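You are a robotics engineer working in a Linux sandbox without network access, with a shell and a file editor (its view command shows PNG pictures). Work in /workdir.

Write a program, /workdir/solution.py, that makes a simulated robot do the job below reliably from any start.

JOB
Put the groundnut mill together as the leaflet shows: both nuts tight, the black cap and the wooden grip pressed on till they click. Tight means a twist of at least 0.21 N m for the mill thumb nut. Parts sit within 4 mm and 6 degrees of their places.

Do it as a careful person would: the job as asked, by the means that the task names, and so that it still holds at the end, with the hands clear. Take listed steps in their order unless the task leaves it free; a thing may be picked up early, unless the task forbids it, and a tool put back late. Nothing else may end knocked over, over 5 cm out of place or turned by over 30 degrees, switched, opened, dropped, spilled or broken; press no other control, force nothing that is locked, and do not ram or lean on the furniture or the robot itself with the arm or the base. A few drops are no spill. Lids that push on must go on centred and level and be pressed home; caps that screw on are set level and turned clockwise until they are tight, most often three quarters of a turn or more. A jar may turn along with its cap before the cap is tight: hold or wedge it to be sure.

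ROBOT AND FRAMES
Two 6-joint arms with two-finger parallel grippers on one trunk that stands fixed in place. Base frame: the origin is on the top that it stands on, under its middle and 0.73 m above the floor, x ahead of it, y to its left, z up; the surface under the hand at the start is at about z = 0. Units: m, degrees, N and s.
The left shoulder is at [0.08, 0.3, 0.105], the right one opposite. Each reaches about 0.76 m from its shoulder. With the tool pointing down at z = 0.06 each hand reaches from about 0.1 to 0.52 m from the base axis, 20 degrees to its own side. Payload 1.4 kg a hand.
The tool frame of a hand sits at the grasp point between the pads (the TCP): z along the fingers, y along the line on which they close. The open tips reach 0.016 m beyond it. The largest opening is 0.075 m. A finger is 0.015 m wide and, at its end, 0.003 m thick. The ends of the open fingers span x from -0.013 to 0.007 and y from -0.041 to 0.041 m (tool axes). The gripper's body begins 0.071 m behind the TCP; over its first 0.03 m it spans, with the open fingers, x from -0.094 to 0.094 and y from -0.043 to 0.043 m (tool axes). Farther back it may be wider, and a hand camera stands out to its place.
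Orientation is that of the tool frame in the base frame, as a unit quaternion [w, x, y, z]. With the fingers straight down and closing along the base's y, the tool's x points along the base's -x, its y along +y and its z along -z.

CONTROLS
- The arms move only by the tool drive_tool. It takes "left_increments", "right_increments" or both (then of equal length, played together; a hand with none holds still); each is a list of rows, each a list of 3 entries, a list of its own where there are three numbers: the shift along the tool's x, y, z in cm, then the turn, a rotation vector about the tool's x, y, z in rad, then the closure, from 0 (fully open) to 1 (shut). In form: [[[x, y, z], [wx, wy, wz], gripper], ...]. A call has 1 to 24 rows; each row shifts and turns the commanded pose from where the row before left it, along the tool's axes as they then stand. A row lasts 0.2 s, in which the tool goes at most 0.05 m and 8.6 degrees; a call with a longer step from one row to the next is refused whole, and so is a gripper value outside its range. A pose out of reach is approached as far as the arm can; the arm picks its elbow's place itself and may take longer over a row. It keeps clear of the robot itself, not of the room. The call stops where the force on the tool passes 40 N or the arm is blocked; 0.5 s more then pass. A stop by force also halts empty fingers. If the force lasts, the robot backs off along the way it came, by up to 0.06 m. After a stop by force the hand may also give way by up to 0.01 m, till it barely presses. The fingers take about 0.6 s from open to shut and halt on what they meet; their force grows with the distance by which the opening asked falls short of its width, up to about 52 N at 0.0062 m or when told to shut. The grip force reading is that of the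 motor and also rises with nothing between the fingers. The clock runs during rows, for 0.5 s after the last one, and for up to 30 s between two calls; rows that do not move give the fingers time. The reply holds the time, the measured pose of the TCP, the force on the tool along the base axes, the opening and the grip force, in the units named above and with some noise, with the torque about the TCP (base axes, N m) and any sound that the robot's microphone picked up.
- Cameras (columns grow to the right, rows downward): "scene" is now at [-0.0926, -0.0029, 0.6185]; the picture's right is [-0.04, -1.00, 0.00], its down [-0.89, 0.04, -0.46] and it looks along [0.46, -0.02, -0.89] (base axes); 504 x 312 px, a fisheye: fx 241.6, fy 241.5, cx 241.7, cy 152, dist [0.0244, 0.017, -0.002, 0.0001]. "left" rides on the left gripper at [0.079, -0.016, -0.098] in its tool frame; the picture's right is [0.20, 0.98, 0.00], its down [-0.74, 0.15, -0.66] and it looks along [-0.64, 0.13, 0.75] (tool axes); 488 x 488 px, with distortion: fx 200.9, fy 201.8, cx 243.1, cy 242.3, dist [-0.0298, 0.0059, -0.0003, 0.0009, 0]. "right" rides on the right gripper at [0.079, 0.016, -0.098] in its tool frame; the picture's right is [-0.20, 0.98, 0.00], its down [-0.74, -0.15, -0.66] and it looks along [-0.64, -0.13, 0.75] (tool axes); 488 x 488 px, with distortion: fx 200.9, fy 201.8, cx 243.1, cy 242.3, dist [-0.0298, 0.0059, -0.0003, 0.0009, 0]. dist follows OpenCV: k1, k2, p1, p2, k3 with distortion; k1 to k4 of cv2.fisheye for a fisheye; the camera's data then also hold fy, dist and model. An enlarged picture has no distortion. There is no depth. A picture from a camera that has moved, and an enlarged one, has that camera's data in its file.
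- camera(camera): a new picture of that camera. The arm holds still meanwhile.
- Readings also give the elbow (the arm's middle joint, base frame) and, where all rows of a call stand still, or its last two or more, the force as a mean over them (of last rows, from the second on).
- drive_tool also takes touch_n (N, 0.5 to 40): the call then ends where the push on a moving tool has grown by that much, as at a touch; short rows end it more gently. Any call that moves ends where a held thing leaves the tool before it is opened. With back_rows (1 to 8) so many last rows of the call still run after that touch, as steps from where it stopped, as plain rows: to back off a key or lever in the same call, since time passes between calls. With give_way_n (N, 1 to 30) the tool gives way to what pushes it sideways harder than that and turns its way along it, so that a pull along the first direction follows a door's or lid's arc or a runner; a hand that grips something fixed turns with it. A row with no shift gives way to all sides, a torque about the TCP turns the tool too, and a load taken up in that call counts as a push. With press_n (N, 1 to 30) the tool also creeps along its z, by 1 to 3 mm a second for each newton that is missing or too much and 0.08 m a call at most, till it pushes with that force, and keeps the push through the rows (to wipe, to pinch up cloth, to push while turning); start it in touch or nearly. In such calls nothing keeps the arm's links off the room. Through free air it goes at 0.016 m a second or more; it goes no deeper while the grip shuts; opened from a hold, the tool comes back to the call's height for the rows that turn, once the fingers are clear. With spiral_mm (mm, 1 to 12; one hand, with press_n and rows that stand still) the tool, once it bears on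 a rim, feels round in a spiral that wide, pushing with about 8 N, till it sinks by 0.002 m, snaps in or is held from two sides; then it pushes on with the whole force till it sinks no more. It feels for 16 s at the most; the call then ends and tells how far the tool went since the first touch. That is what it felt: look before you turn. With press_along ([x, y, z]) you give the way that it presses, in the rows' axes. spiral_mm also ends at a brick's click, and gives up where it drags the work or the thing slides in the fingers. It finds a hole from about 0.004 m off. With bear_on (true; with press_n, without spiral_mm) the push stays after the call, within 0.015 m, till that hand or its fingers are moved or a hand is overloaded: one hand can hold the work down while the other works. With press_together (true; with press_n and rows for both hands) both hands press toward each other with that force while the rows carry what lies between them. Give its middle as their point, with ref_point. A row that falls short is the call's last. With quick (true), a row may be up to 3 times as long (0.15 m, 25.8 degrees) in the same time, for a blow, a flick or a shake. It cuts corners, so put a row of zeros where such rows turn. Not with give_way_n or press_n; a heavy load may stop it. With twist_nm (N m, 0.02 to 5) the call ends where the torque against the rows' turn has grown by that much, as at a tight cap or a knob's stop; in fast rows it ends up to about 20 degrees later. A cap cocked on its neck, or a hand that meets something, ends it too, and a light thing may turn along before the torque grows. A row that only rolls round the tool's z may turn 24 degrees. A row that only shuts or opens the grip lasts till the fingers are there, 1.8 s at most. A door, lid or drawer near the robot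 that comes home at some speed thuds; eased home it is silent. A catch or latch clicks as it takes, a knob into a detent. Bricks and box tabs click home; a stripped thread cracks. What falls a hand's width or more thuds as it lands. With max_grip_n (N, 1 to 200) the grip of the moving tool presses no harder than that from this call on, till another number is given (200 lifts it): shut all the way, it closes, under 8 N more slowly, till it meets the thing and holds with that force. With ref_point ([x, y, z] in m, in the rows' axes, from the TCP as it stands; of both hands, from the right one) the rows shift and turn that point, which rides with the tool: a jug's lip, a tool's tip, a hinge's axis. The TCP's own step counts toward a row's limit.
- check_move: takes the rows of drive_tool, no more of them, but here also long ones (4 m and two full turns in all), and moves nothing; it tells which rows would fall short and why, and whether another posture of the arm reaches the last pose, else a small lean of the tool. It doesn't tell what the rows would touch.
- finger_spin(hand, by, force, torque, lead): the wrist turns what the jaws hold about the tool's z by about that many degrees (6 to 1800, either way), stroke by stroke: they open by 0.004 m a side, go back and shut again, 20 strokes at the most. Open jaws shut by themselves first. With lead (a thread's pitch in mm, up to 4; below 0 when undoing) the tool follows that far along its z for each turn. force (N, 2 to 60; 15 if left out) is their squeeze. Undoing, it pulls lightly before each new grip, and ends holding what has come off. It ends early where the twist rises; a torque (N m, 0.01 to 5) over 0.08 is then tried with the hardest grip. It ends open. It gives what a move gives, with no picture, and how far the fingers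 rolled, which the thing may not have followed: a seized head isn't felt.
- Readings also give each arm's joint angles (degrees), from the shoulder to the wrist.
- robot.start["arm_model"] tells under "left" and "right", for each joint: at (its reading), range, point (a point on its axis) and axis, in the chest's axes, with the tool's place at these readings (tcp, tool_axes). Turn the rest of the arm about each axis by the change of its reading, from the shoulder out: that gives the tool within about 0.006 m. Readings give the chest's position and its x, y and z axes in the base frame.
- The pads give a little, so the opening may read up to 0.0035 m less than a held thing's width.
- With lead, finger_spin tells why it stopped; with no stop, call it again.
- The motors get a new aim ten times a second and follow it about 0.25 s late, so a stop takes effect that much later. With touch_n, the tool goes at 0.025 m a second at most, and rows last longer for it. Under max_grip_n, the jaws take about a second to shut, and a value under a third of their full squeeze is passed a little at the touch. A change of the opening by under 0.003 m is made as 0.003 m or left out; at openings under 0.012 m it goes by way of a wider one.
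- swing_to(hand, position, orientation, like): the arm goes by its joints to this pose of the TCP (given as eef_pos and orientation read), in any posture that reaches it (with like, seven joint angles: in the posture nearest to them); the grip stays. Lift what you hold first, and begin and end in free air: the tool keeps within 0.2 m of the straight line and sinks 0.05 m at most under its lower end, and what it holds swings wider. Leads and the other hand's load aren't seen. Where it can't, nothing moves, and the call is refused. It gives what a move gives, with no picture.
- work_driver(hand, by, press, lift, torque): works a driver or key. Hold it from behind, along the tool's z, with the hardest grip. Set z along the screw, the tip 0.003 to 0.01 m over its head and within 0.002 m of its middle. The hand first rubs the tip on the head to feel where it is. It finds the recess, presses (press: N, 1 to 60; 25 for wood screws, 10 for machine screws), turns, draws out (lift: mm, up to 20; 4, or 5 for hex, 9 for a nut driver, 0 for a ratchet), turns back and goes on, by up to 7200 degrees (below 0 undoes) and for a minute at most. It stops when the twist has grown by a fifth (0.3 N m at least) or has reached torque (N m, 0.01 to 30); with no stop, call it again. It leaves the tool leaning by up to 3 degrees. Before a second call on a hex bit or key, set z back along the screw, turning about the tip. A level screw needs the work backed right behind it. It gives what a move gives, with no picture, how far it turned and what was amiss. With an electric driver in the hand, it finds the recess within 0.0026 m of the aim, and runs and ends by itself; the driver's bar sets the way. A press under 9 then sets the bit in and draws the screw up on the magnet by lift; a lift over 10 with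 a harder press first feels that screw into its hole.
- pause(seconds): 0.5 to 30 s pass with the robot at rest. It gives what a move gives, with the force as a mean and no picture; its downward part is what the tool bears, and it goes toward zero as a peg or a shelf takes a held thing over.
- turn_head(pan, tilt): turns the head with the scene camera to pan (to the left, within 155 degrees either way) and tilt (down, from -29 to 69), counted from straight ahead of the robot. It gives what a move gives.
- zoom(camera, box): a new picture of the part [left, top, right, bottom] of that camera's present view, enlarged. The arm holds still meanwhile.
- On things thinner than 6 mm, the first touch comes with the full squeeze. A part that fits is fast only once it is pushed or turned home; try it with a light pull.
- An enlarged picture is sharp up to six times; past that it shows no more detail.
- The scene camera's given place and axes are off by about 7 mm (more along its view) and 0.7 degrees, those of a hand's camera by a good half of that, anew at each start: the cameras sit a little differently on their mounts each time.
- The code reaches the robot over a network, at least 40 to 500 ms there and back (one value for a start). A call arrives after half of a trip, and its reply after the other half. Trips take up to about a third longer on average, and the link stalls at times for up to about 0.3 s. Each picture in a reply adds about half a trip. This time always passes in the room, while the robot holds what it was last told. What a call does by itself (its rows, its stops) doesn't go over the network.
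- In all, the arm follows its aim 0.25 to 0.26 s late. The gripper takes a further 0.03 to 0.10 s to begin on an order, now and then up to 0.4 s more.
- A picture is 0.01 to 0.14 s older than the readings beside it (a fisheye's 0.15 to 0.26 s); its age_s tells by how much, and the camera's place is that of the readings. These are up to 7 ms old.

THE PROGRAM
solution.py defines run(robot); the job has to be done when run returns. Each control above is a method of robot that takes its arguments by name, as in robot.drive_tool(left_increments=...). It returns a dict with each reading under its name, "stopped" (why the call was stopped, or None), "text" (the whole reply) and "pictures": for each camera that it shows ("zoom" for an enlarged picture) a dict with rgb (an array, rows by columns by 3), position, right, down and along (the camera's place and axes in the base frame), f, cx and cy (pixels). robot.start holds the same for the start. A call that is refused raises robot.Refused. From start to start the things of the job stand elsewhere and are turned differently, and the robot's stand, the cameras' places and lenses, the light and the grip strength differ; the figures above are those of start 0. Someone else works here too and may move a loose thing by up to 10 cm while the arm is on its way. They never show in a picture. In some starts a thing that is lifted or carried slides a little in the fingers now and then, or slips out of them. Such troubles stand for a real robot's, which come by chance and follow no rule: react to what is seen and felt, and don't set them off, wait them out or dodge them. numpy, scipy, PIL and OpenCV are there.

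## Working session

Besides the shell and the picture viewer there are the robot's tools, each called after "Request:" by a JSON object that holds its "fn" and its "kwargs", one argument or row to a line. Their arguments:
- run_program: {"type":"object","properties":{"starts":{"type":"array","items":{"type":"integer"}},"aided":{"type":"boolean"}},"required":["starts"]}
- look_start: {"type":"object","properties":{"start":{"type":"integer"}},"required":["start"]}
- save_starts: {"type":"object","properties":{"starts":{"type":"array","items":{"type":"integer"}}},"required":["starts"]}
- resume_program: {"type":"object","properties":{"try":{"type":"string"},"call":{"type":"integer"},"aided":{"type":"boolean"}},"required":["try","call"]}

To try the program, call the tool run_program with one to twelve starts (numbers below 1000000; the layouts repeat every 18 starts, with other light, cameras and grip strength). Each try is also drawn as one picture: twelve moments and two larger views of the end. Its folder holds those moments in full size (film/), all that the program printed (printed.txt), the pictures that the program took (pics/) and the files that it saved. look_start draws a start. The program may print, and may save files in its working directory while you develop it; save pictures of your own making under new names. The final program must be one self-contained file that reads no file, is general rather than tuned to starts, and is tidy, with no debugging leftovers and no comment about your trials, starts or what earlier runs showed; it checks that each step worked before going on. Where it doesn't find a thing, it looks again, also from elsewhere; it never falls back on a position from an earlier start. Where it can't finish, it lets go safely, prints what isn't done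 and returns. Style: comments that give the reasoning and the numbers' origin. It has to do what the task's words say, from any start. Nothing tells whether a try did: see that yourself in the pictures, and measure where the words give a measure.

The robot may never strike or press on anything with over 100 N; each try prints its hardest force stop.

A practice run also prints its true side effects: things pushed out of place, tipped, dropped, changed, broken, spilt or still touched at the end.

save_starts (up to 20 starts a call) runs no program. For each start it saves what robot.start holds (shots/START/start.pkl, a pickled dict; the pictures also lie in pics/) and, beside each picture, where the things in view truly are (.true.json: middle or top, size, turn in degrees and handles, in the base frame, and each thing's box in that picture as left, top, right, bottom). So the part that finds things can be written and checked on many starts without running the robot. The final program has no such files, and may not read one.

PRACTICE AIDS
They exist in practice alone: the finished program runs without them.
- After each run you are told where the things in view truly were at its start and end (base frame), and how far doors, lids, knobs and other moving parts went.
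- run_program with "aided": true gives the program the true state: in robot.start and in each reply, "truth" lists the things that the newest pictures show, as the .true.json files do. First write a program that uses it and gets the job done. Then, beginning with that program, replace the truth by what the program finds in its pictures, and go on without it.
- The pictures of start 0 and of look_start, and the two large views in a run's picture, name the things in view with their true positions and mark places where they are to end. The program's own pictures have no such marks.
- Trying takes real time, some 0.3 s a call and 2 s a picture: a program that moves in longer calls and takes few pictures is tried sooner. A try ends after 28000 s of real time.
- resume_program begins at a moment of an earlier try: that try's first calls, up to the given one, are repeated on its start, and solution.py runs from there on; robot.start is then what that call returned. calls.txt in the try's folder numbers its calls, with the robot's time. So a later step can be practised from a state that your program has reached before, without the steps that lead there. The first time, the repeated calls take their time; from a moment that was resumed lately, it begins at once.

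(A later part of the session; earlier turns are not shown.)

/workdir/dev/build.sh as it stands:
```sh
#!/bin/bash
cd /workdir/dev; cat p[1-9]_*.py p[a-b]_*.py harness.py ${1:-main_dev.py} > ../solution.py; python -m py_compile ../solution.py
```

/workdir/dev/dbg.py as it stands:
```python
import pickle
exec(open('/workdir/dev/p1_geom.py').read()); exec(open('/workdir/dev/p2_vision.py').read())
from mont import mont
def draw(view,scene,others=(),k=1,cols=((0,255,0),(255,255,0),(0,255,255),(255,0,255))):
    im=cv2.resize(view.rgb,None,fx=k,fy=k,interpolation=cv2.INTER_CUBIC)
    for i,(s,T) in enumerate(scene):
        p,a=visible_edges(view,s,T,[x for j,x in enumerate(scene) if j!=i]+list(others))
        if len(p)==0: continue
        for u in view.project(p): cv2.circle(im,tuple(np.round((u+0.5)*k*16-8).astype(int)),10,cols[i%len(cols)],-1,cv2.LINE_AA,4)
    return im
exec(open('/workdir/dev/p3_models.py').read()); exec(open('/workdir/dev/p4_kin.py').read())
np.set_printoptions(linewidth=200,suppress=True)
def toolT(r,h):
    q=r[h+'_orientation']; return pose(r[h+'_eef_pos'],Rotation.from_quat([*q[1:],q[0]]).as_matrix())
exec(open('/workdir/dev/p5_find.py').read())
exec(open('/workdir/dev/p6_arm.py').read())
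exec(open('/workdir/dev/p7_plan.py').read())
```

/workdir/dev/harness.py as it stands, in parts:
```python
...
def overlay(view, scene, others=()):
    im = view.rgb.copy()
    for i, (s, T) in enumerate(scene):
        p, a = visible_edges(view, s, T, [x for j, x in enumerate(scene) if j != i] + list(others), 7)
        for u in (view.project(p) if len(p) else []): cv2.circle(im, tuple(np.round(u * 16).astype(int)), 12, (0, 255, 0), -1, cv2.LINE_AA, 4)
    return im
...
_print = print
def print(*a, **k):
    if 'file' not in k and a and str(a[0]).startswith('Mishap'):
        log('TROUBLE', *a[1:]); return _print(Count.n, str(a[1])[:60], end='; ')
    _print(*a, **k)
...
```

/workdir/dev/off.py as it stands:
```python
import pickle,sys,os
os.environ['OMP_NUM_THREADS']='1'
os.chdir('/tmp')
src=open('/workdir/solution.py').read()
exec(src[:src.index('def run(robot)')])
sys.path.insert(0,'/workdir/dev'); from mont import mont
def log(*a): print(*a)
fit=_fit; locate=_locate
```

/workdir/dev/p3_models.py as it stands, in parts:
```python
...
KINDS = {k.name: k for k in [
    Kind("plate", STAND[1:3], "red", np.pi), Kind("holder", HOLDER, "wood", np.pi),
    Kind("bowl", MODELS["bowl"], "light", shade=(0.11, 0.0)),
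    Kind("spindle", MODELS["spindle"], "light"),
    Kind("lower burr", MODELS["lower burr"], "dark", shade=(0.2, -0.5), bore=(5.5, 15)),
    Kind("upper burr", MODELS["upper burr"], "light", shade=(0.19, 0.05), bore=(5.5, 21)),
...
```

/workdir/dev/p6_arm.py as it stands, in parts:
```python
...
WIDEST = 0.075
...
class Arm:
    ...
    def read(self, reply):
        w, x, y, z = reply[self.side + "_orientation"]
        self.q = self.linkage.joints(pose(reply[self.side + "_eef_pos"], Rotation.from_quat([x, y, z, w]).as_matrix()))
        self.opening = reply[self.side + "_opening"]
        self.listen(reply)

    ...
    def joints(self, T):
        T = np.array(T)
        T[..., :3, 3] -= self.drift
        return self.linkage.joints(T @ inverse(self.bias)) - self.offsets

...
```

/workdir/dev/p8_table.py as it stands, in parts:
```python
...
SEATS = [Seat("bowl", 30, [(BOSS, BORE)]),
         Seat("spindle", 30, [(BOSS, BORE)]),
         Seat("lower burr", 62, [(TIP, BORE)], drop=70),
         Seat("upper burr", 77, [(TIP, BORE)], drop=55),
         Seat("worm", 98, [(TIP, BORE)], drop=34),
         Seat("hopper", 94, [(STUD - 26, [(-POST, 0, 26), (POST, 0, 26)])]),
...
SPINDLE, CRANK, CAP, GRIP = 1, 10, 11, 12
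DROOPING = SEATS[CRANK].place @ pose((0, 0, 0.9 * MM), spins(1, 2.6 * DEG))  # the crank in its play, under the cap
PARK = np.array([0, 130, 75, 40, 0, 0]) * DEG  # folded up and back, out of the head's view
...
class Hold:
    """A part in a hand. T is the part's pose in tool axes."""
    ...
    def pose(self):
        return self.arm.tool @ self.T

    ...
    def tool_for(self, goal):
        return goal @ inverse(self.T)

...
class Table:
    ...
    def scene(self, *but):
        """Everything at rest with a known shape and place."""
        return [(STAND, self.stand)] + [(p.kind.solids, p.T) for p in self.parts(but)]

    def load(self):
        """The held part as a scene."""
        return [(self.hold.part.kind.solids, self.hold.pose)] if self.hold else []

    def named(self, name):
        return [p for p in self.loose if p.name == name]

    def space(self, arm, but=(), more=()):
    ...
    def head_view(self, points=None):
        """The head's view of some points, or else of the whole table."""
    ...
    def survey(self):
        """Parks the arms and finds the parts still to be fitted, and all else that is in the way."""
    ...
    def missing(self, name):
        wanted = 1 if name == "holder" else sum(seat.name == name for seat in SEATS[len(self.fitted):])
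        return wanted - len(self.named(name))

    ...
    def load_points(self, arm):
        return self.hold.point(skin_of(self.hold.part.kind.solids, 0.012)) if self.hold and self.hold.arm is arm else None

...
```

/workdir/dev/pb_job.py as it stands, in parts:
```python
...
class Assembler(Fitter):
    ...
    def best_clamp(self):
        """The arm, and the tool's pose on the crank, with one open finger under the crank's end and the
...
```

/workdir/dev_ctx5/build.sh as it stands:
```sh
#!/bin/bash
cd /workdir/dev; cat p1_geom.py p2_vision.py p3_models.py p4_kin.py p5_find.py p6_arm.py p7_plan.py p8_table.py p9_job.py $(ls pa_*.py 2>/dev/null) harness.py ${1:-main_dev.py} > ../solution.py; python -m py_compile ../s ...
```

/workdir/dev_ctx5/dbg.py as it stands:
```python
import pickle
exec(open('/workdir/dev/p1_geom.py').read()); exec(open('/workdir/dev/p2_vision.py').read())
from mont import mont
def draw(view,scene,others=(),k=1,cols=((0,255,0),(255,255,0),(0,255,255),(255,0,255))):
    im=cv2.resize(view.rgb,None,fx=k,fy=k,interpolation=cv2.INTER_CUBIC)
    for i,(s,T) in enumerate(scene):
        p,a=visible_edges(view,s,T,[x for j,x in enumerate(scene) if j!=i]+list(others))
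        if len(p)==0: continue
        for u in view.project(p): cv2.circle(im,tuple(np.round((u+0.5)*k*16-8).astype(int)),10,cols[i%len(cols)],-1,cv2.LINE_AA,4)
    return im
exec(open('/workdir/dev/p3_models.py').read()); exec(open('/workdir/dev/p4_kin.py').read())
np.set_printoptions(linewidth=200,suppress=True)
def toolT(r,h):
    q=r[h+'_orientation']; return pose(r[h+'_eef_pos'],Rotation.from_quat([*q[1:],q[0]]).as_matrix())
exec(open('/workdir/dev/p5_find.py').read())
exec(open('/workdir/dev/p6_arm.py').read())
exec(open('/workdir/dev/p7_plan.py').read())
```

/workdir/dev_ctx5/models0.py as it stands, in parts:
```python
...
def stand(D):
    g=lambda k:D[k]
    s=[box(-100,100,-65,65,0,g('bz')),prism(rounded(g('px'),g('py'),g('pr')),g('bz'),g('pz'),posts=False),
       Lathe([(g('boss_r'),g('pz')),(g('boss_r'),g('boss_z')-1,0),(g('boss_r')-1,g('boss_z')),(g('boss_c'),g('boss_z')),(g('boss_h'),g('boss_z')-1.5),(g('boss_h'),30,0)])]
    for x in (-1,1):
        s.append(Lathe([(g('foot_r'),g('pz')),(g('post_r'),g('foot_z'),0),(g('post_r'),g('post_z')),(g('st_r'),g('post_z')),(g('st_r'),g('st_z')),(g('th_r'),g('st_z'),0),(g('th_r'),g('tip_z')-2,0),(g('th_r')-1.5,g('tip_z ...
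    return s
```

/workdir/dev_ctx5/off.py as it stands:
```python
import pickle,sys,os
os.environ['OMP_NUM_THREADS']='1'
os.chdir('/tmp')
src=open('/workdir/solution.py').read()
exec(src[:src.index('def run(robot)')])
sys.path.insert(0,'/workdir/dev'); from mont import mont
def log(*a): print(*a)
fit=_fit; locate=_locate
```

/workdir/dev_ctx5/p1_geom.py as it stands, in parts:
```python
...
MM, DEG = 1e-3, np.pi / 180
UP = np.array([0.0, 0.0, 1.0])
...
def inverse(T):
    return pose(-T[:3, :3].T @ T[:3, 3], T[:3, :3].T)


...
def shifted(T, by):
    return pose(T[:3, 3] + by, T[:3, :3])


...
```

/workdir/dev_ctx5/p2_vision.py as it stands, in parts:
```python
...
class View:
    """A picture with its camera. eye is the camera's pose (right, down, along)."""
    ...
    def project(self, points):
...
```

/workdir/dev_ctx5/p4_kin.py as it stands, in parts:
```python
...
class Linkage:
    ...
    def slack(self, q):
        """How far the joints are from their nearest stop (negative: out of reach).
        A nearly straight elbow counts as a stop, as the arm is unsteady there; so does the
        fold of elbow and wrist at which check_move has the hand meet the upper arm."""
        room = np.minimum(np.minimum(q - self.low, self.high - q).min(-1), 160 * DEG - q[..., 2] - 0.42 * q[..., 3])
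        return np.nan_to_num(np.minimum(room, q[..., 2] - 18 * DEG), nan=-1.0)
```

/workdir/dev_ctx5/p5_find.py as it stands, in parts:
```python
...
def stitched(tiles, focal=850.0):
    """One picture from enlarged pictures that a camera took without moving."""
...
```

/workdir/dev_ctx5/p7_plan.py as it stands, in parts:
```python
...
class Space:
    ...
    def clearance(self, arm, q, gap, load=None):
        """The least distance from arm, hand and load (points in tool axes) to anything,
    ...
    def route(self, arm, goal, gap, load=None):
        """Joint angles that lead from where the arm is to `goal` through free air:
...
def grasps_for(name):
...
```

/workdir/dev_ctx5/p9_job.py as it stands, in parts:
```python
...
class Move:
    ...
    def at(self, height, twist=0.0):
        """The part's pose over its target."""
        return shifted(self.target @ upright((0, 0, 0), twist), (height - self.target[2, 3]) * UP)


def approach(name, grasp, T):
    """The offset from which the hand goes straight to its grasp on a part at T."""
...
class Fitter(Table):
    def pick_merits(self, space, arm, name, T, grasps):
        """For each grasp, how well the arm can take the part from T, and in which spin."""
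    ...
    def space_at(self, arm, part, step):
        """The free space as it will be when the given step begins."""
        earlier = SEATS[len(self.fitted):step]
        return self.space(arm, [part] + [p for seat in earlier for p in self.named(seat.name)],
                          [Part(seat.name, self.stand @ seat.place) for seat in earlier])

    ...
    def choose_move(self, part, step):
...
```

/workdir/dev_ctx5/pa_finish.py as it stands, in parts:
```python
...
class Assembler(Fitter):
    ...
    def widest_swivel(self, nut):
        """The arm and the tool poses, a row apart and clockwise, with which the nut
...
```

```bash
cd /workdir/dev; cat s4.py vw.py; cat t25.py | head -60
```

```text
from s2 import *
NAMES={'paste bowl':'bowl','mill spindle':'spindle','lower burr':'lower burr','upper burr':'upper burr','feed worm':'worm','mill hopper':'hopper','bridge bar':'bridge','spacer collar':'collar','mill crank':'crank','mill thumb nut':'nut','spindle cap':'cap','crank grip':'grip','spindle holder':'holder','mill stand':'stand'}
ALL=[0,1,2,3,4,6,7,8,9,10,11,12,13,14,15,16,17]
def truths(n):
    import json
    L=load(n); seen={}
    T=list(L['truth'])
    for f in glob.glob(f'/workdir/shots/{n}/pics/*.true.json'):
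        j=json.load(open(f)); T+= j if isinstance(j,list) else j.get('things',[])
    for t in T:
        if 'centre' in t: seen[(t['name'],tuple(np.round(t['centre'],2)))]=t
    return list(seen.values())
if __name__=='__main__':
    for n in ALL:
        T=truths(n); names=[NAMES[t['name']] for t in T if t['name'] in NAMES]
        print(n,len(names),'missing',[k for k in NAMES.values() if k not in names], names.count('nut'))
    import json; print(open(glob.glob(f'/workdir/shots/3/pics/*.true.json')[0]).read()[:400])
exec(open('/workdir/dev/off.py').read())
def load(run):
    import glob
    f=open(glob.glob(f'/workdir/runs/{run}*/views.pkl')[0],'rb'); out=[]
    while True:
        try: d=pickle.load(f)
        except EOFError: return out
        out.append(d)
def mk(d):
    rgb=cv2.imdecode(d['png'],1); E=d['eye']
    return View(dict(rgb=rgb,f=d['focal'][0],fy=d['focal'][1],cx=d['centre'][0],cy=d['centre'][1],right=E[:3,0],down=E[:3,1],along=E[:3,2],position=E[:3,3]))
def oth(d,drop=()):
    return [((KINDS[n].solids if n in KINDS else STAND) if isinstance(n,str) else hand_solids(n),X) for n,X in d['others'] if n not in drop]
exec(open('/workdir/dev/vw.py').read())
src=open('/workdir/dev/pfit.py').read().split('\n',1)[1]
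src=src.replace("steps=[4*length(s.hull().mean(0)-le)/v.focal[0] for s in solids]","steps=[6/v.focal[0] for s in solids]").replace("if hasattr(v,'arg'):\n                    side","if False:\n                    side")
exec(src)
D=dict(bx=99.5,by=64.8,b0=3,b1=20.7,px=89.8,py=51.3,pr=18,pz=30,fl=9.3,flz=38,post=7.7,postz=120,up=4.5,thz=152.4,th=3.9,ch=1.0,
 w0=51,w1=55,wz=31,lo=57,lz=35,wi=53.5,wiz=33,wf=48.3,wfz=3.7,hub=18.5,hubz=22.3,
 h0=22,h1=53,h1z=37,h2z=46,hi=49.3,hiz=39,hi0=21,er=11,e0=26.5,e1=52,eb=5.2,
 bw=6.8,bz0=1,bz1=13,br=12,brz=14,bb=5.2,bm=5.6,mr=12,boss=14.8,bossz=62)
for k in ('wa','wb','ha','hb','hc','bc'): D[k+'x']=D[k+'y']=0
def build(D,arg):
    g=type('o',(),D); bowl,hop,bri=arg
    S=[box(-g.bx,g.bx,-g.by,g.by,g.b0,g.b1),prism(rounded(g.px,g.py,g.pr),g.b1,g.pz,posts=False),
       Lathe([(g.boss,g.pz),(g.boss,g.bossz-1,0),(g.boss-1,g.bossz),(6.9,g.bossz),(5.3,60.4),(5.3,30,0)])]
    for e in(-72,72): S+=[Lathe([(g.fl,g.pz),(g.post,g.flz,0),(g.post,g.postz),(0,g.postz)],(e,0)),Lathe([(g.up,g.postz),(g.up,g.thz,0),(g.th,g.thz+.1,0),(g.th,178-g.ch,0),(g.th-g.ch,178),(0,178)],(e,0))]
    at=lambda k,z: pose(np.array([D[k+'x'],D[k+'y'],z])*MM)
    if bowl: S.append(Placed([Lathe([(g.w0,0),(g.w1,g.wz,0),(g.lo,g.wz+.01),(g.lo,g.lz),(g.wi,g.lz+.01),(g.wf,g.wfz),(g.hub,g.wfz),(g.hub,g.hubz),(15.1,g.hubz),(15.1,0)])],at(bowl,30)))
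    if hop:
        H=[Lathe([(g.h0,0),(g.h1,g.h1z),(g.h1,g.h2z),(g.hi,g.h2z),(g.hi,g.hiz),(g.hi0,0)])]
        for e in(-1,1): H+=[Lathe([(g.eb,g.e0),(g.er,g.e0),(g.er,g.e1),(g.eb,g.e1),(g.eb,g.e0+.1,0)],(e*72,0)),box(*sorted([e*51,e*62]),-5.4,5.4,35,46)]
        S.append(Placed(H,at(hop,94)))
    if bri:
        B=[box(-62,-10,-g.bw,g.bw,g.bz0,g.bz1),box(10,62,-g.bw,g.bw,g.bz0,g.bz1)]+[Lathe([(r,0),(r,g.brz),(b,g.brz),(b,0)],(x,0)) for x,b,r in((-72,g.bb,g.br),(0,g.bm,g.mr),(72,g.bb,g.br))]
        S.append(Placed(B,at(bri,146)))
    return S
G=[]
for run,pick in (('015',lambda n:(None,)*3 if n<47 else None),('019',lambda n:('wa',None,None)),('020',lambda n:('wb',None,None) if n<285 else None),('022',lambda n:('wb','hb',None) if 231<n<288 else ('wb','hc','bc') if n==292 else None),('023',lambda n:('wb','hc','bc'))):
    last=None
    for d in {d['n']:d for d in load(run) if d['who']=='get_bearings'}.values():
        a=pick(d['n']); rel=inverse(d['T'])@d['eye']
        if a is None or last is not None and length((rel-last)[:3,3])<0.012: continue
        last=rel; v=mk(d); v.arg=a
        o=[(s,X) for (nm,X),(s,_) in zip(d['others'],oth(d)) if not (nm in('bowl','hopper','bridge') and a[('bowl','hopper','bridge').index(nm)]) and length(X[:2,3]-d['T'][:2,3])<0.25]
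        G.append([[v],d['T'].copy(),o])
print(len(G))
keys=[k for k in D if k not in('pz',)]
D=pfit(G,build,D,keys,wins=(4,3,2,1.5,1.2,1.2),sig=2.0)
pickle.dump((D,[(g[0][0].arg,g[1]) for g in G]),open('/tmp/D.pkl','wb'))
mont([overlay(g[0][0],[(build(D,g[0][0].arg),g[1])],g[2]) for g in (G[0],G[4],G[-6],G[-3])],2,700,'/tmp/m.png',['']*4)
```

```bash
cd /workdir/dev; cat s2.py s1.py | head -60; ls -la log005.pkl log006.pkl; ls ../runs
```

```text
from s1 import *
def stitch(tiles,f=850):
    c=[np.array([[(u-t['cx'])/t['f'],(v-t['cy'])/t['f']] for u,v in ((0,0),(503,503))]) for t in tiles]
    lo,hi=np.min(c,(0,1)),np.max(c,(0,1)); w,h=np.ceil((hi-lo)*f).astype(int)
    out=np.zeros((h,w,3),np.float32); wt=np.zeros((h,w,1),np.float32)
    for t in tiles:
        k=f/t['f']; M=np.array([[k,0,-lo[0]*f-k*t['cx']],[0,k,-lo[1]*f-k*t['cy']]])
        ramp=np.minimum(np.arange(504)+1,504-np.arange(504)).astype(np.float32); m=cv2.warpAffine(np.minimum.outer(ramp,ramp)**2,M,(w,h))[...,None]
        out+=cv2.warpAffine(t['rgb'].astype(np.float32),M,(w,h),borderMode=cv2.BORDER_REPLICATE)*m; wt+=m
    return dict(tiles[0],rgb=(out/np.maximum(wt,1e-6)).astype(np.uint8),f=f,cx=-lo[0]*f,cy=-lo[1]*f)
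if __name__=='__main__':
    import sys
    p=stitch(load(int(sys.argv[1]))['tiles']); cv2.imwrite('/tmp/a.png',p['rgb'][...,::-1]); print(p['rgb'].shape)
from dbg import *
import glob
def load(n):
    return pickle.load(open(glob.glob(f'/workdir/runs/00[89]_start{n}/log.pkl')[0],'rb'))
if __name__=='__main__':
    L=load(3)
    for t in L['tiles']: print({k:(v if k!='rgb' else v.shape) for k,v in t.items()})
    print({k:(v if k!='rgb' else v.shape) for k,v in L['wide'].items()})
    seen={}
    for t in L['truth']: seen[(t['name'],tuple(np.round(t.get('middle',t.get('top',[0])),3)))]=t
    for k,t in seen.items(): print(t)
-rw-r--r-- 1 agent agent 28853205 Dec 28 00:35 log005.pkl
-rw-r--r-- 1 agent agent 12498644 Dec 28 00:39 log006.pkl
002_start0
003_start0
004_start0
005_start0
006_start0
007_start0
007_start14
007_start3
008_start0
008_start1
008_start2
008_start3
008_start4
008_start6
008_start7
008_start8
008_start9
009_start10
009_start11
009_start12
009_start13
009_start14
009_start15
009_start16
009_start17
010_start0
011_start0
012_start0
013_start0
014_start0
015_start0
016_start0
017_start0
018_start0
019_start0
020_start0
021_start0
022_start0
023_start0
024_start0
025_start0
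026_start0
026_start1
027_start0
028_start0
029_start0
030_start0
031_start0
032_start0
```

```bash
cd /workdir/dev; cat > plan17.py <<'EOF'
# offline: survey + plan every layout with teleporting arms
exec(open('/workdir/dev/off.py').read())
import glob, time, multiprocessing as mp
cv2.setNumThreads(1)
ALL=[0,1,2,3,4,6,7,8,9,10,11,12,13,14,15,16,17]
class Fake:
    def __init__(s,n): s.start=pickle.load(open(f'/workdir/shots/{n}/start.pkl','rb'))
def make(n):
    L=pickle.load(open(glob.glob(f'/workdir/runs/00[89]_start{n}/log.pkl')[0],'rb'))
    J=Assembler(Fake(n))
    J.head=View(L['wide']); J.head_view=lambda p=None: View(stitched(L['tiles']),J.head.eye)
    for a in J.arms: a.q=PARK.copy()
    J.survey(); return J
f = lambda T: 'h%.0f t%.0f' % (np.arctan2(-T[0, 1], T[1, 1]) / DEG, np.arccos(-T[2, 2]) / DEG)
def go(J,arm,goal,gap):
    goal=arm.joints(goal) if np.ndim(goal)==2 else goal
    nodes=J.space(arm).route(arm,goal,gap,J.load_points(arm)); arm.q=goal; return len(nodes)
def do(J,part,m,out):
    t=time.time(); arm=m.arm; other=J.arms[arm is J.arms[0]]; legs=[]
    try:
        if np.abs(other.q-PARK).max()>1e-3: legs.append(go(J,other,PARK,WIDEST))
        part.T=m.source; way=approach(part.name,m.grasp,part.T)
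        legs.append(go(J,arm,shifted(part.T@m.grasp.tool,1.3*way),m.grasp.gap))
        J.hold=Hold(arm,part,m.grasp,inverse(m.grasp.tool)); arm.q=arm.joints(shifted(part.T@m.grasp.tool,0.058*UP))
        if m.seat:
            legs.append(go(J,arm,J.hold.tool_for(m.at(m.seat.top+15*MM,m.twist)),m.grasp.width))
        else:
            legs.append(go(J,arm,J.hold.tool_for(shifted(m.target,0.035*UP)),m.grasp.width))
    except Trouble as e: legs.append('!! '+str(e))
    if m.seat:
        part.T=m.at(m.seat.height); J.loose.remove(part); J.fitted.append(part); arm.q=arm.joints(m.at(m.seat.top+12*MM)@m.grasp.tool)
    else:
        part.T=m.target; part.reach=1.0; arm.q=arm.joints(shifted(m.target@m.grasp.tool,approach(part.name,m.grasp,m.target)))
    J.hold=None
    out.append(f"{part.name[:7]}:{arm.side[0]}{'' if m.seat else '>'+str(np.round(m.target[:2,3]*1000).astype(int))} {m.merit:.2f}"+''.join(l for l in legs if isinstance(l,str))+(' (%.0fs)'%(time.time()-t) if time.time()-t>5 else ''))
def job(n):
    out=[]; t0=time.process_time()
    try:
        J=make(n); out.append('missing %s'%[k for k in KINDS if k!='plate' and J.missing(k)>0])
        for step in range(13):
            for part,m in iter(J.early_move,None): out.append('EARLY'); do(J,part,m,out)
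            while len(J.fitted)==step:
                part=J.named(SEATS[step].name)[0]; do(J,part,J.choose_move(part,step),out)
            if SEATS[step].name=='nut':
                a,tools=J.widest_swivel(J.fitted[step]); out.append(f'swivel {a.side[0]} {len(tools)*7}')
        J.fitted[CRANK].T=J.stand@DROOPING; a,c=J.best_clamp(); out.append('clamp '+a.side[0])
        o=J.arms[a is J.arms[0]]
        go(J,o,PARK,WIDEST); go(J,a,J.stand @ DROOPING @ c @ pose((0, 0, -0.06)),WIDEST)
    except Exception as e: out.append('FAIL '+traceback.format_exc()[-200:])
    _print(n,'cpu %.0f'%(time.process_time()-t0),' | '.join(out),flush=True)
if __name__=='__main__':
    mp.Pool(2).map(job,[int(a) for a in sys.argv[1:]] or ALL,1)
EOF
./build.sh; time python plan17.py 0 8
```

```text
SURVEY [413.27  73.64] [('holder', [534, -115]), ('bowl', [492, 287]), ('hopper', [228, 272]), ('crank', [556, 92]), ('bridge', [229, -10]), ('nut', [447, -87]), ('nut', [424, -182]), ('grip', [517, -221]), ('upper burr', [213, -147]), ('lower burr', [207, 108]), ('collar', [368, -197]), ('worm', [507, 45]), ('cap', [305, -204]), ('spindle', [534, -115])]
TRUTH []
SWIVEL left 105 30
SWIVEL left 63 30
8 cpu 25 missing [] | EARLY | worm:l>[290 -70] 0.98 | bowl:l 0.42 | spindle:r 0.95 | lower b:l 0.80 | upper b:l 0.94 | worm:l 0.65 | hopper:l 0.43 | bridge:r>[230 -10] 0.93 | bridge:l 0.62 | nut:l 0.94 | swivel l 105 | nut:r 0.96 | swivel l 63 | collar:l 0.53 | FAIL oose_move(part,step),out)
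                                                 ~~~~~~~~~~~~~^^^^^^^^^^^
  File "<string>", line 1585, in choose_move
Trouble: no arm can bring the crank from where it lies

SURVEY [354.95  21.31] [('holder', [420, -188]), ('bowl', [403, 285]), ('hopper', [218, 272]), ('crank', [477, 87]), ('bridge', [127, 89]), ('nut', [453, -315]), ('nut', [347, -144]), ('upper burr', [245, -177]), ('lower burr', [154, -38]), ('collar', [246, -284]), ('worm', [387, -263]), ('cap', [257, -98]), ('spindle', [420, -188])]
TRUTH []
SWIVEL left 119 30
SWIVEL right 105 30
0 cpu 27 missing ['grip'] | bowl:l 0.40 (5s) | spindle:r 0.98 | lower b:r 0.95 | upper b:l 0.95 | worm:r 0.65 | hopper:r 0.82 | bridge:r 0.63 | nut:r 0.90 | swivel l 119 | nut:l 0.96 | swivel r 105 | collar:l 0.51 | crank:l>[241 -33] 0.95 | crank:r 0.67 | cap:r 0.82 | FAIL File "/workdir/dev/plan17.py", line 43, in job
    part=J.named(SEATS[step].name)[0]; do(J,part,J.choose_move(part,step),out)
         ~~~~~~~~~~~~~~~~~~~~~~~~~^^^
IndexError: list index out of range

real	0m27.574s
user	0m50.567s
sys	0m1.115s
```

```bash
cd /workdir/dev; time python plan17.py 1 2 3 4 6 7 9 10 11 12 13 14 15 16 17 2>&1 | grep -v '^SURVEY\|^TRUTH\|^SWIVEL\|^$\|~~~'
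```

```text
2 cpu 22 missing [] | bowl:l 0.41 | spindle:r 0.95 | lower b:l 0.95 | upper b:l 0.95 | worm:l 0.65 | hopper:l 0.84 | bridge:l 0.63 | nut:l 0.98 | swivel l 105 | nut:r 0.98 | swivel l 77 | collar:r 0.55 | crank:r 0.55 | cap:l 0.81 | grip:l 0.34 | clamp r
1 cpu 24 missing [] | bowl:l 0.40 | spindle:r 0.98 | lower b:l 0.95 | upper b:r 0.94 | worm:r 0.65 | hopper:l 0.66 | bridge:r 0.68 | nut:r>[230 -10] 0.92 | nut:l 0.98 | swivel l 119 | nut:l 0.98 | swivel r 105 | collar:r 0.57 | crank:l 0.59 | cap:l 0.77 | grip:r 0.83 | clamp r
4 cpu 28 missing [] | bowl:l 0.40 | spindle:r 0.98 | lower b:l 0.88 | upper b:r 0.95 | worm:l 0.66 | hopper:l 0.90 | bridge:r 0.63 | nut:r 0.87 | swivel l 119 | nut:r 0.93 | swivel r 105 | collar:r 0.59 | crank:r>[241 -93] 0.92 | crank:r 0.65 | cap:l 0.81 | grip:r 0.38 | clamp r
3 cpu 33 missing [] | bowl:l 0.42 (8s) | spindle:r 0.95 | lower b:l 0.94 | upper b:l 0.94 | worm:l 0.65 | hopper:l 0.93 | bridge:r>[260 -40] 0.90 | bridge:l 0.61 | nut:l 0.93 | swivel l 119 | nut:r 0.95 | swivel l 91 | collar:l 0.60 | crank:l>[301  27] 0.66 | crank:l 0.47 | FAIL , in clearance
  File "<string>", line 1006, in room
  File "scipy/spatial/_ckdtree.pyx", line 794, in scipy.spatial._ckdtree.cKDTree.query
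ValueError: 'x' must be finite, check for nan or inf values
6 cpu 18 missing [] | bowl:l 0.42 | spindle:r 0.95 | lower b:l 0.94 | upper b:r 0.89 | worm:l 0.65 | hopper:r 0.83 | bridge:l 0.62 | nut:l 0.98 | swivel l 105 | nut:r 0.98 | swivel r 77 | collar:l 0.56 | crank:r 0.69 | FAIL , in clearance
  File "<string>", line 1006, in room
  File "scipy/spatial/_ckdtree.pyx", line 794, in scipy.spatial._ckdtree.cKDTree.query
ValueError: 'x' must be finite, check for nan or inf values
7 cpu 22 missing [] | bowl:l 0.41 | spindle:r 0.95 | lower b:l 0.95 | upper b:l 0.95 | worm:r 0.57 | hopper:l 0.83 | bridge:l 0.63 | nut:r 0.91 | swivel l 119 | nut:l 0.98 | swivel r 91 | collar:r 0.57 | crank:l 0.77 | cap:l 0.79 | grip:r 0.83 | clamp r
9 cpu 21 missing [] | bowl:l 0.40 | spindle:r 0.98 | lower b:l 0.94 | upper b:r 0.75 | worm:r 0.65 | hopper:r 0.86 | bridge:r 0.68 | nut:l 0.90 | swivel l 119 | nut:l 0.91 | swivel r 105 | collar:l 0.59 | crank:l 0.79 | cap:r 0.82 | grip:r 0.83 | clamp r
11 cpu 23 missing [] | bowl:l 0.41 | spindle:r 0.95 | lower b:l 0.95 | upper b:l 0.91 | worm:l 0.65 | hopper:r 0.82 | bridge:r 0.62 | nut:r 0.91 | swivel l 105 | nut:r 0.98 | swivel r 91 | collar:l 0.57 | crank:r>[283 121] 0.82 | crank:l 0.75 | cap:r 0.67 | grip:r 0.84 | clamp r
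10 cpu 57 missing [] | bowl:l 0.42 (23s) | spindle:l 0.94 | lower b:l 0.72 | upper b:r>[320 -10] 1.33 | upper b:l 0.98 | worm:l 0.72 | hopper:l 0.91 | bridge:l>[380  20] 0.37 | bridge:l 0.18 | nut:l 0.40 | swivel l 119 | nut:l 0.98 | swivel l 119 | collar:l 0.63 | crank:l>[367 -10] 0.83 (8s) | crank:l 0.54 | cap:l 0.84 | grip:l 0.49 | clamp r
12 cpu 23 missing [] | bowl:l 0.42 (6s) | spindle:r 0.95 | lower b:l 0.94 | upper b:l 0.94 | worm:l 0.65 | hopper:r 0.67 | bridge:l 0.63 | nut:r>[260  80] 1.34 | nut:l 0.98 | swivel l 119 | nut:l 0.98 | swivel l 77 | collar:r 0.55 | crank:l 0.75 | cap:l 0.81 | grip:r 0.85 | clamp r
13 cpu 26 missing [] | bowl:l 0.42 (6s) | spindle:r 0.95 | lower b:l 0.88 | upper b:l 0.94 | worm:l 0.66 | hopper:l 0.90 | bridge:l 0.61 | nut:l 0.96 | swivel l 119 | nut:l 0.98 | swivel l 91 | collar:r>[260 -10] 0.91 | collar:l 0.60 | crank:l 0.47 | cap:l 0.79 | grip:l 0.83 | clamp r
14 cpu 52 missing [] | bowl:l 0.42 (21s) | spindle:l 0.94 | lower b:r>[230 -10] 0.80 | lower b:l 0.98 | upper b:l 0.98 | worm:l 0.72 | hopper:l 0.32 | bridge:r>[230  20] 0.23 | bridge:l 0.03 | nut:l 0.98 | swivel l 119 | nut:l 0.98 | swivel l 119 | collar:l 0.63 | crank:l>[337 -10] 0.74 | crank:l 0.53 | cap:l 0.84 | FAIL hoose_move(part,step),out)
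  File "<string>", line 1585, in choose_move
Trouble: no arm can bring the grip from where it lies
15 cpu 30 missing [] | bowl:l 0.42 | spindle:l 0.95 | lower b:l 0.94 | upper b:l 0.94 | worm:l 0.65 | hopper:r 0.86 | bridge:r 0.63 | nut:r>[260 -10] 1.35 | nut:l 0.98 | swivel l 119 | nut:r 0.91 | swivel l 77 | collar:l 0.40 | crank:l>[129  13] 0.14 | crank:r 0.67 | cap:r 0.46 | grip:r 0.83 | clamp r
17 cpu 21 missing [] | bowl:l 0.41 | spindle:r 0.95 | lower b:r 0.92 | upper b:l 0.91 | worm:l 0.65 | hopper:l 0.79 | bridge:r 0.63 | nut:r 0.91 | swivel l 105 | nut:r 0.98 | swivel r 91 | collar:r 0.57 | crank:l 0.63 | cap:l 0.81 | grip:r 0.84 | clamp r
16 cpu 31 missing [] | bowl:l 0.42 (6s) | spindle:l 0.98 | lower b:l 0.84 | upper b:l 0.98 | worm:r>[350  20] 1.04 | worm:l 0.72 | hopper:l>[ 140 -130] 1.20 | hopper:l 0.91 | bridge:l 0.32 | nut:r>[350  20] 1.37 | nut:l 0.98 | swivel l 119 | nut:l 0.98 | swivel l 119 | collar:l 0.29 | crank:l 0.35 | cap:l 0.84 | grip:l 0.85 | clamp r
real	3m41.385s
user	7m2.977s
sys	0m7.133s
```

```bash
cd /workdir/dev; cat > t50.py <<'EOF'
src_=open('/workdir/dev/plan17.py').read(); exec(src_[:src_.index("if __name__")])
ims=[]
for n in (0,8,14,15):
    J=make(n); v=J.head_view(); im=overlay(v,J.scene())
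    for p in v.project(J.clutter[J.clutter[:,2]<0.001]): cv2.circle(im,tuple(np.round(p).astype(int)),1,(255,0,255),-1)
    ims.append(im)
    print(n,J.left_edge)
h=max(i.shape[0] for i in ims); w=max(i.shape[1] for i in ims)
ims=[cv2.resize(i,(900,int(900*h/w))) for i in ims]
cv2.imwrite('/tmp/m.png',np.vstack([np.hstack(ims[:2]),np.hstack(ims[2:])])[...,::-1])
EOF
python t50.py | grep -v TRUTH
```

```text
SURVEY [354.95  21.31] [('holder', [420, -188]), ('bowl', [403, 285]), ('hopper', [218, 272]), ('crank', [477, 87]), ('bridge', [127, 89]), ('nut', [453, -315]), ('nut', [347, -144]), ('upper burr', [245, -177]), ('lower burr', [154, -38]), ('collar', [246, -284]), ('worm', [387, -263]), ('cap', [257, -98]), ('spindle', [420, -188])]
0 0.36200000000000077
SURVEY [413.27  73.64] [('holder', [534, -115]), ('bowl', [492, 287]), ('hopper', [228, 272]), ('crank', [556, 92]), ('bridge', [229, -10]), ('nut', [447, -87]), ('nut', [424, -182]), ('grip', [517, -221]), ('upper burr', [213, -147]), ('lower burr', [207, 108]), ('collar', [368, -197]), ('worm', [507, 45]), ('cap', [305, -204]), ('spindle', [534, -115])]
8 0.4100000000000008
SURVEY [400.58 275.04] [('holder', [508, 31]), ('bowl', [389, 520]), ('hopper', [208, 500]), ('crank', [534, 276]), ('bridge', [253, 186]), ('nut', [342, 44]), ('nut', [392, 104]), ('grip', [597, -59]), ('upper burr', [335, -30]), ('lower burr', [161, 297]), ('collar', [501, 155]), ('worm', [299, 315]), ('cap', [317, 94]), ('spindle', [508, 31])]
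14 0.610000000000001
SURVEY [403.44  72.89] [('holder', [450, -168]), ('bowl', [516, 315]), ('hopper', [230, 300]), ('crank', [541, 102]), ('bridge', [210, 87]), ('nut', [550, -150]), ('nut', [536, -27]), ('grip', [297, -223]), ('upper burr', [162, -175]), ('lower burr', [251, -67]), ('collar', [457, -87]), ('worm', [279, 71]), ('cap', [393, -75]), ('spindle', [450, -168])]
15 0.4100000000000008
```

View /tmp/m.png

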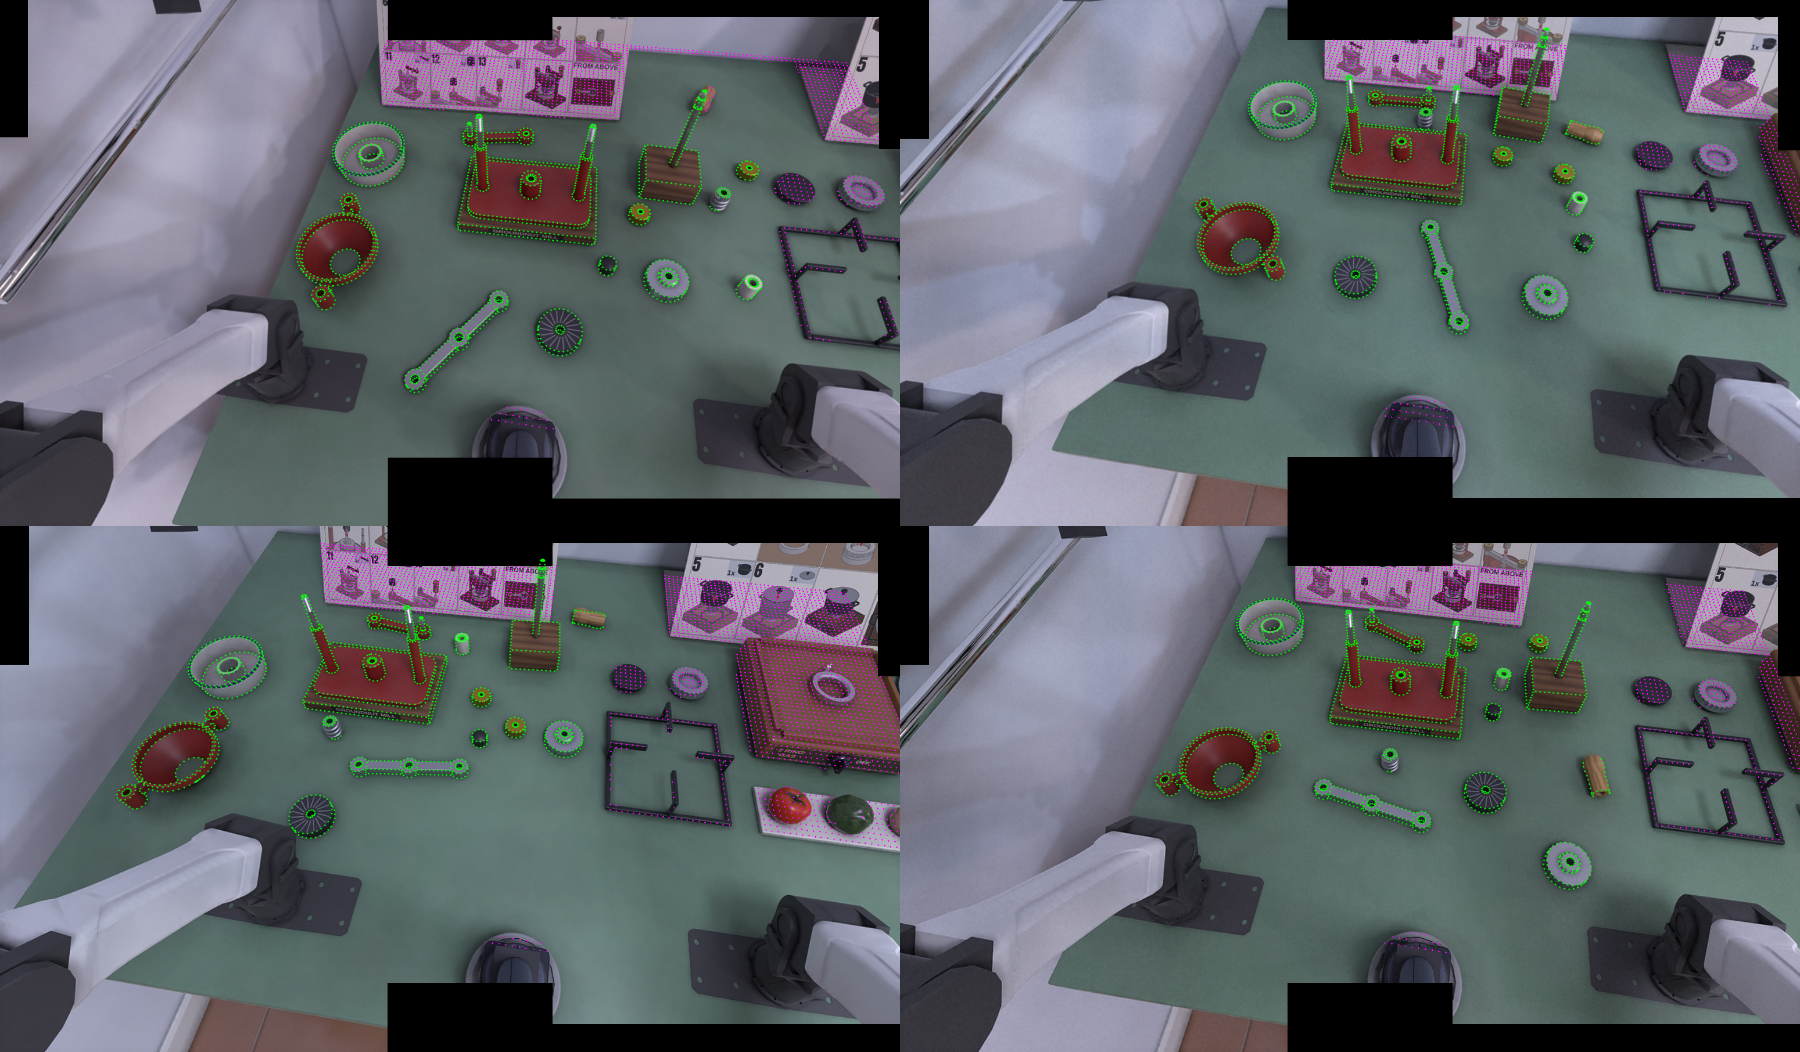

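```bash
cd /workdir/dev; cat > t51.py <<'EOF'
src_=open('/workdir/dev/plan17.py').read(); exec(src_[:src_.index("if __name__")])
def why(J,name,step,top=4):
    part=J.named(name)[0]; grasps=grasps_for(name)
    for arm in J.arms:
        sp=J.space_at(arm,part,step)
        picks,src=J.pick_merits(sp,arm,name,part.T,grasps)
        for i in np.argsort(-picks)[:top]:
            T=src[i]@grasps[i].tool; q=arm.joints(np.array([T,shifted(T,0.058*UP)]))
            print(name,step,arm.side,'%.2f'%picks[i],grasps[i].point*1000,f(T),'slack',arm.linkage.slack(q)/DEG,'clear',sp.clearance(arm,np.nan_to_num(q),grasps[0].gap)*1000,'q',np.round(q[0]/DEG))
J=make(8); why(J,'crank',0); why(J,'crank',10)
J=make(15); why(J,'crank',0); why(J,'crank',10)
J=make(14); why(J,'grip',12)
EOF
python t51.py | grep -v TRUTH
```

```text
SURVEY [413.27  73.64] [('holder', [534, -115]), ('bowl', [492, 287]), ('hopper', [228, 272]), ('crank', [556, 92]), ('bridge', [229, -10]), ('nut', [447, -87]), ('nut', [424, -182]), ('grip', [517, -221]), ('upper burr', [213, -147]), ('lower burr', [207, 108]), ('collar', [368, -197]), ('worm', [507, 45]), ('cap', [305, -204]), ('spindle', [534, -115])]
crank 0 left -0.45 [94.  0. 29.] h-48 t39 slack [40.32 29.33] clear [-0.35 -0.75] q [-24.  47.  58.  43. -15.  19.]
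crank 0 left -0.51 [94.  0. 29.] h-48 t43 slack [47.23 37.67] clear [-1.05 -1.27] q [-23.  50.  65.  35. -17.  19.]
crank 0 left -0.60 [0. 0. 8.] h-64 t39 slack [45.33 35.59] clear [-1.66 -1.69] q [-11.  49.  63.  50. -30.  46.]
crank 0 left -0.67 [0. 0. 8.] h-64 t43 slack [50.09 41.24] clear [-2.27  1.21] q [-10.  51.  68.  44. -34.  46.]
crank 0 right -0.54 [94.  0. 29.] h52 t43 slack [27.88 14.81] clear [-1.37 -1.6 ] q [ 32.  39.  46.  42.  13. -14.]
crank 0 right -0.64 [94.  0. 29.] h52 t39 slack [17.46 -3.14] clear [-0.24 -0.64] q [ 32.  35.  35.  52.  12. -15.]
crank 0 right -1.08 [94.  0. 29.] h32 t39 slack [21.02  3.89] clear [-6.67 -5.55] q [35. 36. 39. 48. -2.  3.]
crank 0 right -1.13 [94.  0. 29.] h32 t43 slack [31.06 19.02] clear [-7.08 -7.1 ] q [35. 41. 49. 39. -3.  3.]
crank 10 left -0.28 [0. 0. 8.] h-64 t43 slack [50.09 41.24] clear [1.44 1.21] q [-10.  51.  68.  44. -34.  46.]
crank 10 left -0.51 [94.  0. 29.] h-48 t43 slack [47.23 37.67] clear [-1.05 -1.27] q [-23.  50.  65.  35. -17.  19.]
crank 10 left -0.54 [94.  0. 29.] h-48 t39 slack [40.32 29.33] clear [-1.54 -0.75] q [-24.  47.  58.  43. -15.  19.]
crank 10 left -0.60 [0. 0. 8.] h-64 t39 slack [45.33 35.59] clear [-1.66 -1.69] q [-11.  49.  63.  50. -30.  46.]
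crank 10 right -0.54 [94.  0. 29.] h52 t43 slack [27.88 14.81] clear [-1.37 -1.6 ] q [ 32.  39.  46.  42.  13. -14.]
crank 10 right -0.64 [94.  0. 29.] h52 t39 slack [17.46 -3.14] clear [-0.24 -0.64] q [ 32.  35.  35.  52.  12. -15.]
crank 10 right -1.44 [94.  0. 29.] h32 t43 slack [31.06 19.02] clear [-7.08 -9.91] q [35. 41. 49. 39. -3.  3.]
crank 10 right -1.45 [94.  0. 29.] h32 t39 slack [21.02  3.89] clear [-6.67 -9.97] q [35. 36. 39. 48. -2.  3.]
SURVEY [403.44  72.89] [('holder', [450, -168]), ('bowl', [516, 315]), ('hopper', [230, 300]), ('crank', [541, 102]), ('bridge', [210, 87]), ('nut', [550, -150]), ('nut', [536, -27]), ('grip', [297, -223]), ('upper burr', [162, -175]), ('lower burr', [251, -67]), ('collar', [457, -87]), ('worm', [279, 71]), ('cap', [393, -75]), ('spindle', [450, -168])]
crank 0 left 0.39 [94.  0. 29.] h-36 t43 slack [60.36 51.74] clear [6.94 6.79] q [-14.  58.  78.  29. -15.  16.]
crank 0 left 0.24 [94.  0. 29.] h-36 t39 slack [54.43 45.  ] clear [5.69 5.4 ] q [-14.  56.  72.  36. -13.  17.]
crank 0 left -0.12 [94.  0. 29.] h-56 t43 slack [51.31 41.81] clear [2.47 3.61] q [-11.  53.  69.  41. -29.  36.]
crank 0 left -0.14 [0. 0. 8.] h-92 t34 slack [23.89  7.94] clear [2.79 2.82] q [-21.  38.  42.  74. -32.  67.]
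crank 0 right -0.27 [30.  0.  7.] h64 t43 slack [24.68 12.01] clear [ 0.91 30.26] q [ 35.  35.  43.  44.  19. -22.]
crank 0 right -1.28 [30.  0.  7.] h64 t39 slack [13.74 -9.42] clear [ 9.41 26.97] q [ 36.  31.  32.  54.  18. -23.]
crank 0 right -1.30 [0. 0. 8.] h40 t39 slack [36.7  26.37] clear [-8.62 -8.57] q [38. 43. 55. 39.  2. -2.]
crank 0 right -1.31 [0. 0. 8.] h40 t43 slack [44.56 35.87] clear [-8.73 -6.56] q [38. 46. 63. 31.  2. -2.]
crank 10 left 0.39 [94.  0. 29.] h-36 t43 slack [60.36 51.74] clear [6.94 6.79] q [-14.  58.  78.  29. -15.  16.]
crank 10 left 0.24 [94.  0. 29.] h-36 t39 slack [54.43 45.  ] clear [5.69 5.4 ] q [-14.  56.  72.  36. -13.  17.]
crank 10 left 0.00 [94.  0. 29.] h-56 t43 slack [51.31 41.81] clear [3.78 3.61] q [-11.  53.  69.  41. -29.  36.]
crank 10 left -0.14 [0. 0. 8.] h-92 t34 slack [23.89  7.94] clear [2.79 2.82] q [-21.  38.  42.  74. -32.  67.]
crank 10 right -0.27 [30.  0.  7.] h64 t43 slack [24.68 12.01] clear [ 0.91 14.58] q [ 35.  35.  43.  44.  19. -22.]
crank 10 right -1.28 [30.  0.  7.] h64 t39 slack [13.74 -9.42] clear [ 9.41 15.76] q [ 36.  31.  32.  54.  18. -23.]
crank 10 right -1.30 [0. 0. 8.] h40 t39 slack [36.7  26.37] clear [-8.62 -8.57] q [38. 43. 55. 39.  2. -2.]
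crank 10 right -1.31 [0. 0. 8.] h40 t43 slack [44.56 35.87] clear [-8.73 -7.43] q [38. 46. 63. 31.  2. -2.]
SURVEY [400.58 275.04] [('holder', [508, 31]), ('bowl', [389, 520]), ('hopper', [208, 500]), ('crank', [534, 276]), ('bridge', [253, 186]), ('nut', [342, 44]), ('nut', [392, 104]), ('grip', [597, -59]), ('upper burr', [335, -30]), ('lower burr', [161, 297]), ('collar', [501, 155]), ('worm', [299, 315]), ('cap', [317, 94]), ('spindle', [508, 31])]
grip 12 left -0.30 [ 0.  0. 20.] h85 t51 slack [1.99 1.99] clear [-48.33  23.58] q [ -39.   37.   55.   33.   35. -116.]
grip 12 left -0.53 [ 0.  0. 20.] h72 t110 slack [-0.54  2.01] clear [-121.4   -23.88] q [-43.   4.  56. -75.  25.  99.]
grip 12 left -0.58 [ 0.  0. 20.] h86 t61 slack [-0.71 -0.71] clear [-56.27  18.67] q [ -43.   35.   58.   24.   49. -119.]
grip 12 left -0.73 [ 0.  0. 20.] h75 t120 slack [ 0.56 -2.44] clear [-127.64  -47.88] q [-45. -14.  23. -74.  32. 107.]
grip 12 right -0.19 [ 0.  0. 20.] h-99 t30 slack [3.07 3.07] clear [4.94 4.95] q [ 15.  34.  43.  60.  22. 115.]
grip 12 right -0.24 [ 0.  0. 20.] h-96 t40 slack [2.58 2.58] clear [-36.94  40.  ] q [ 26.  49.  72.  30. -17. 115.]
grip 12 right -0.29 [ 0.  0. 20.] h-94 t61 slack [2.13 2.13] clear [-56.12  26.7 ] q [ 34.  47.  81.   9. -45. 116.]
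grip 12 right -0.29 [ 0.  0. 20.] h-95 t50 slack [2.13 2.13] clear [-47.73  39.38] q [ 30.  49.  78.  20. -31. 116.]
```

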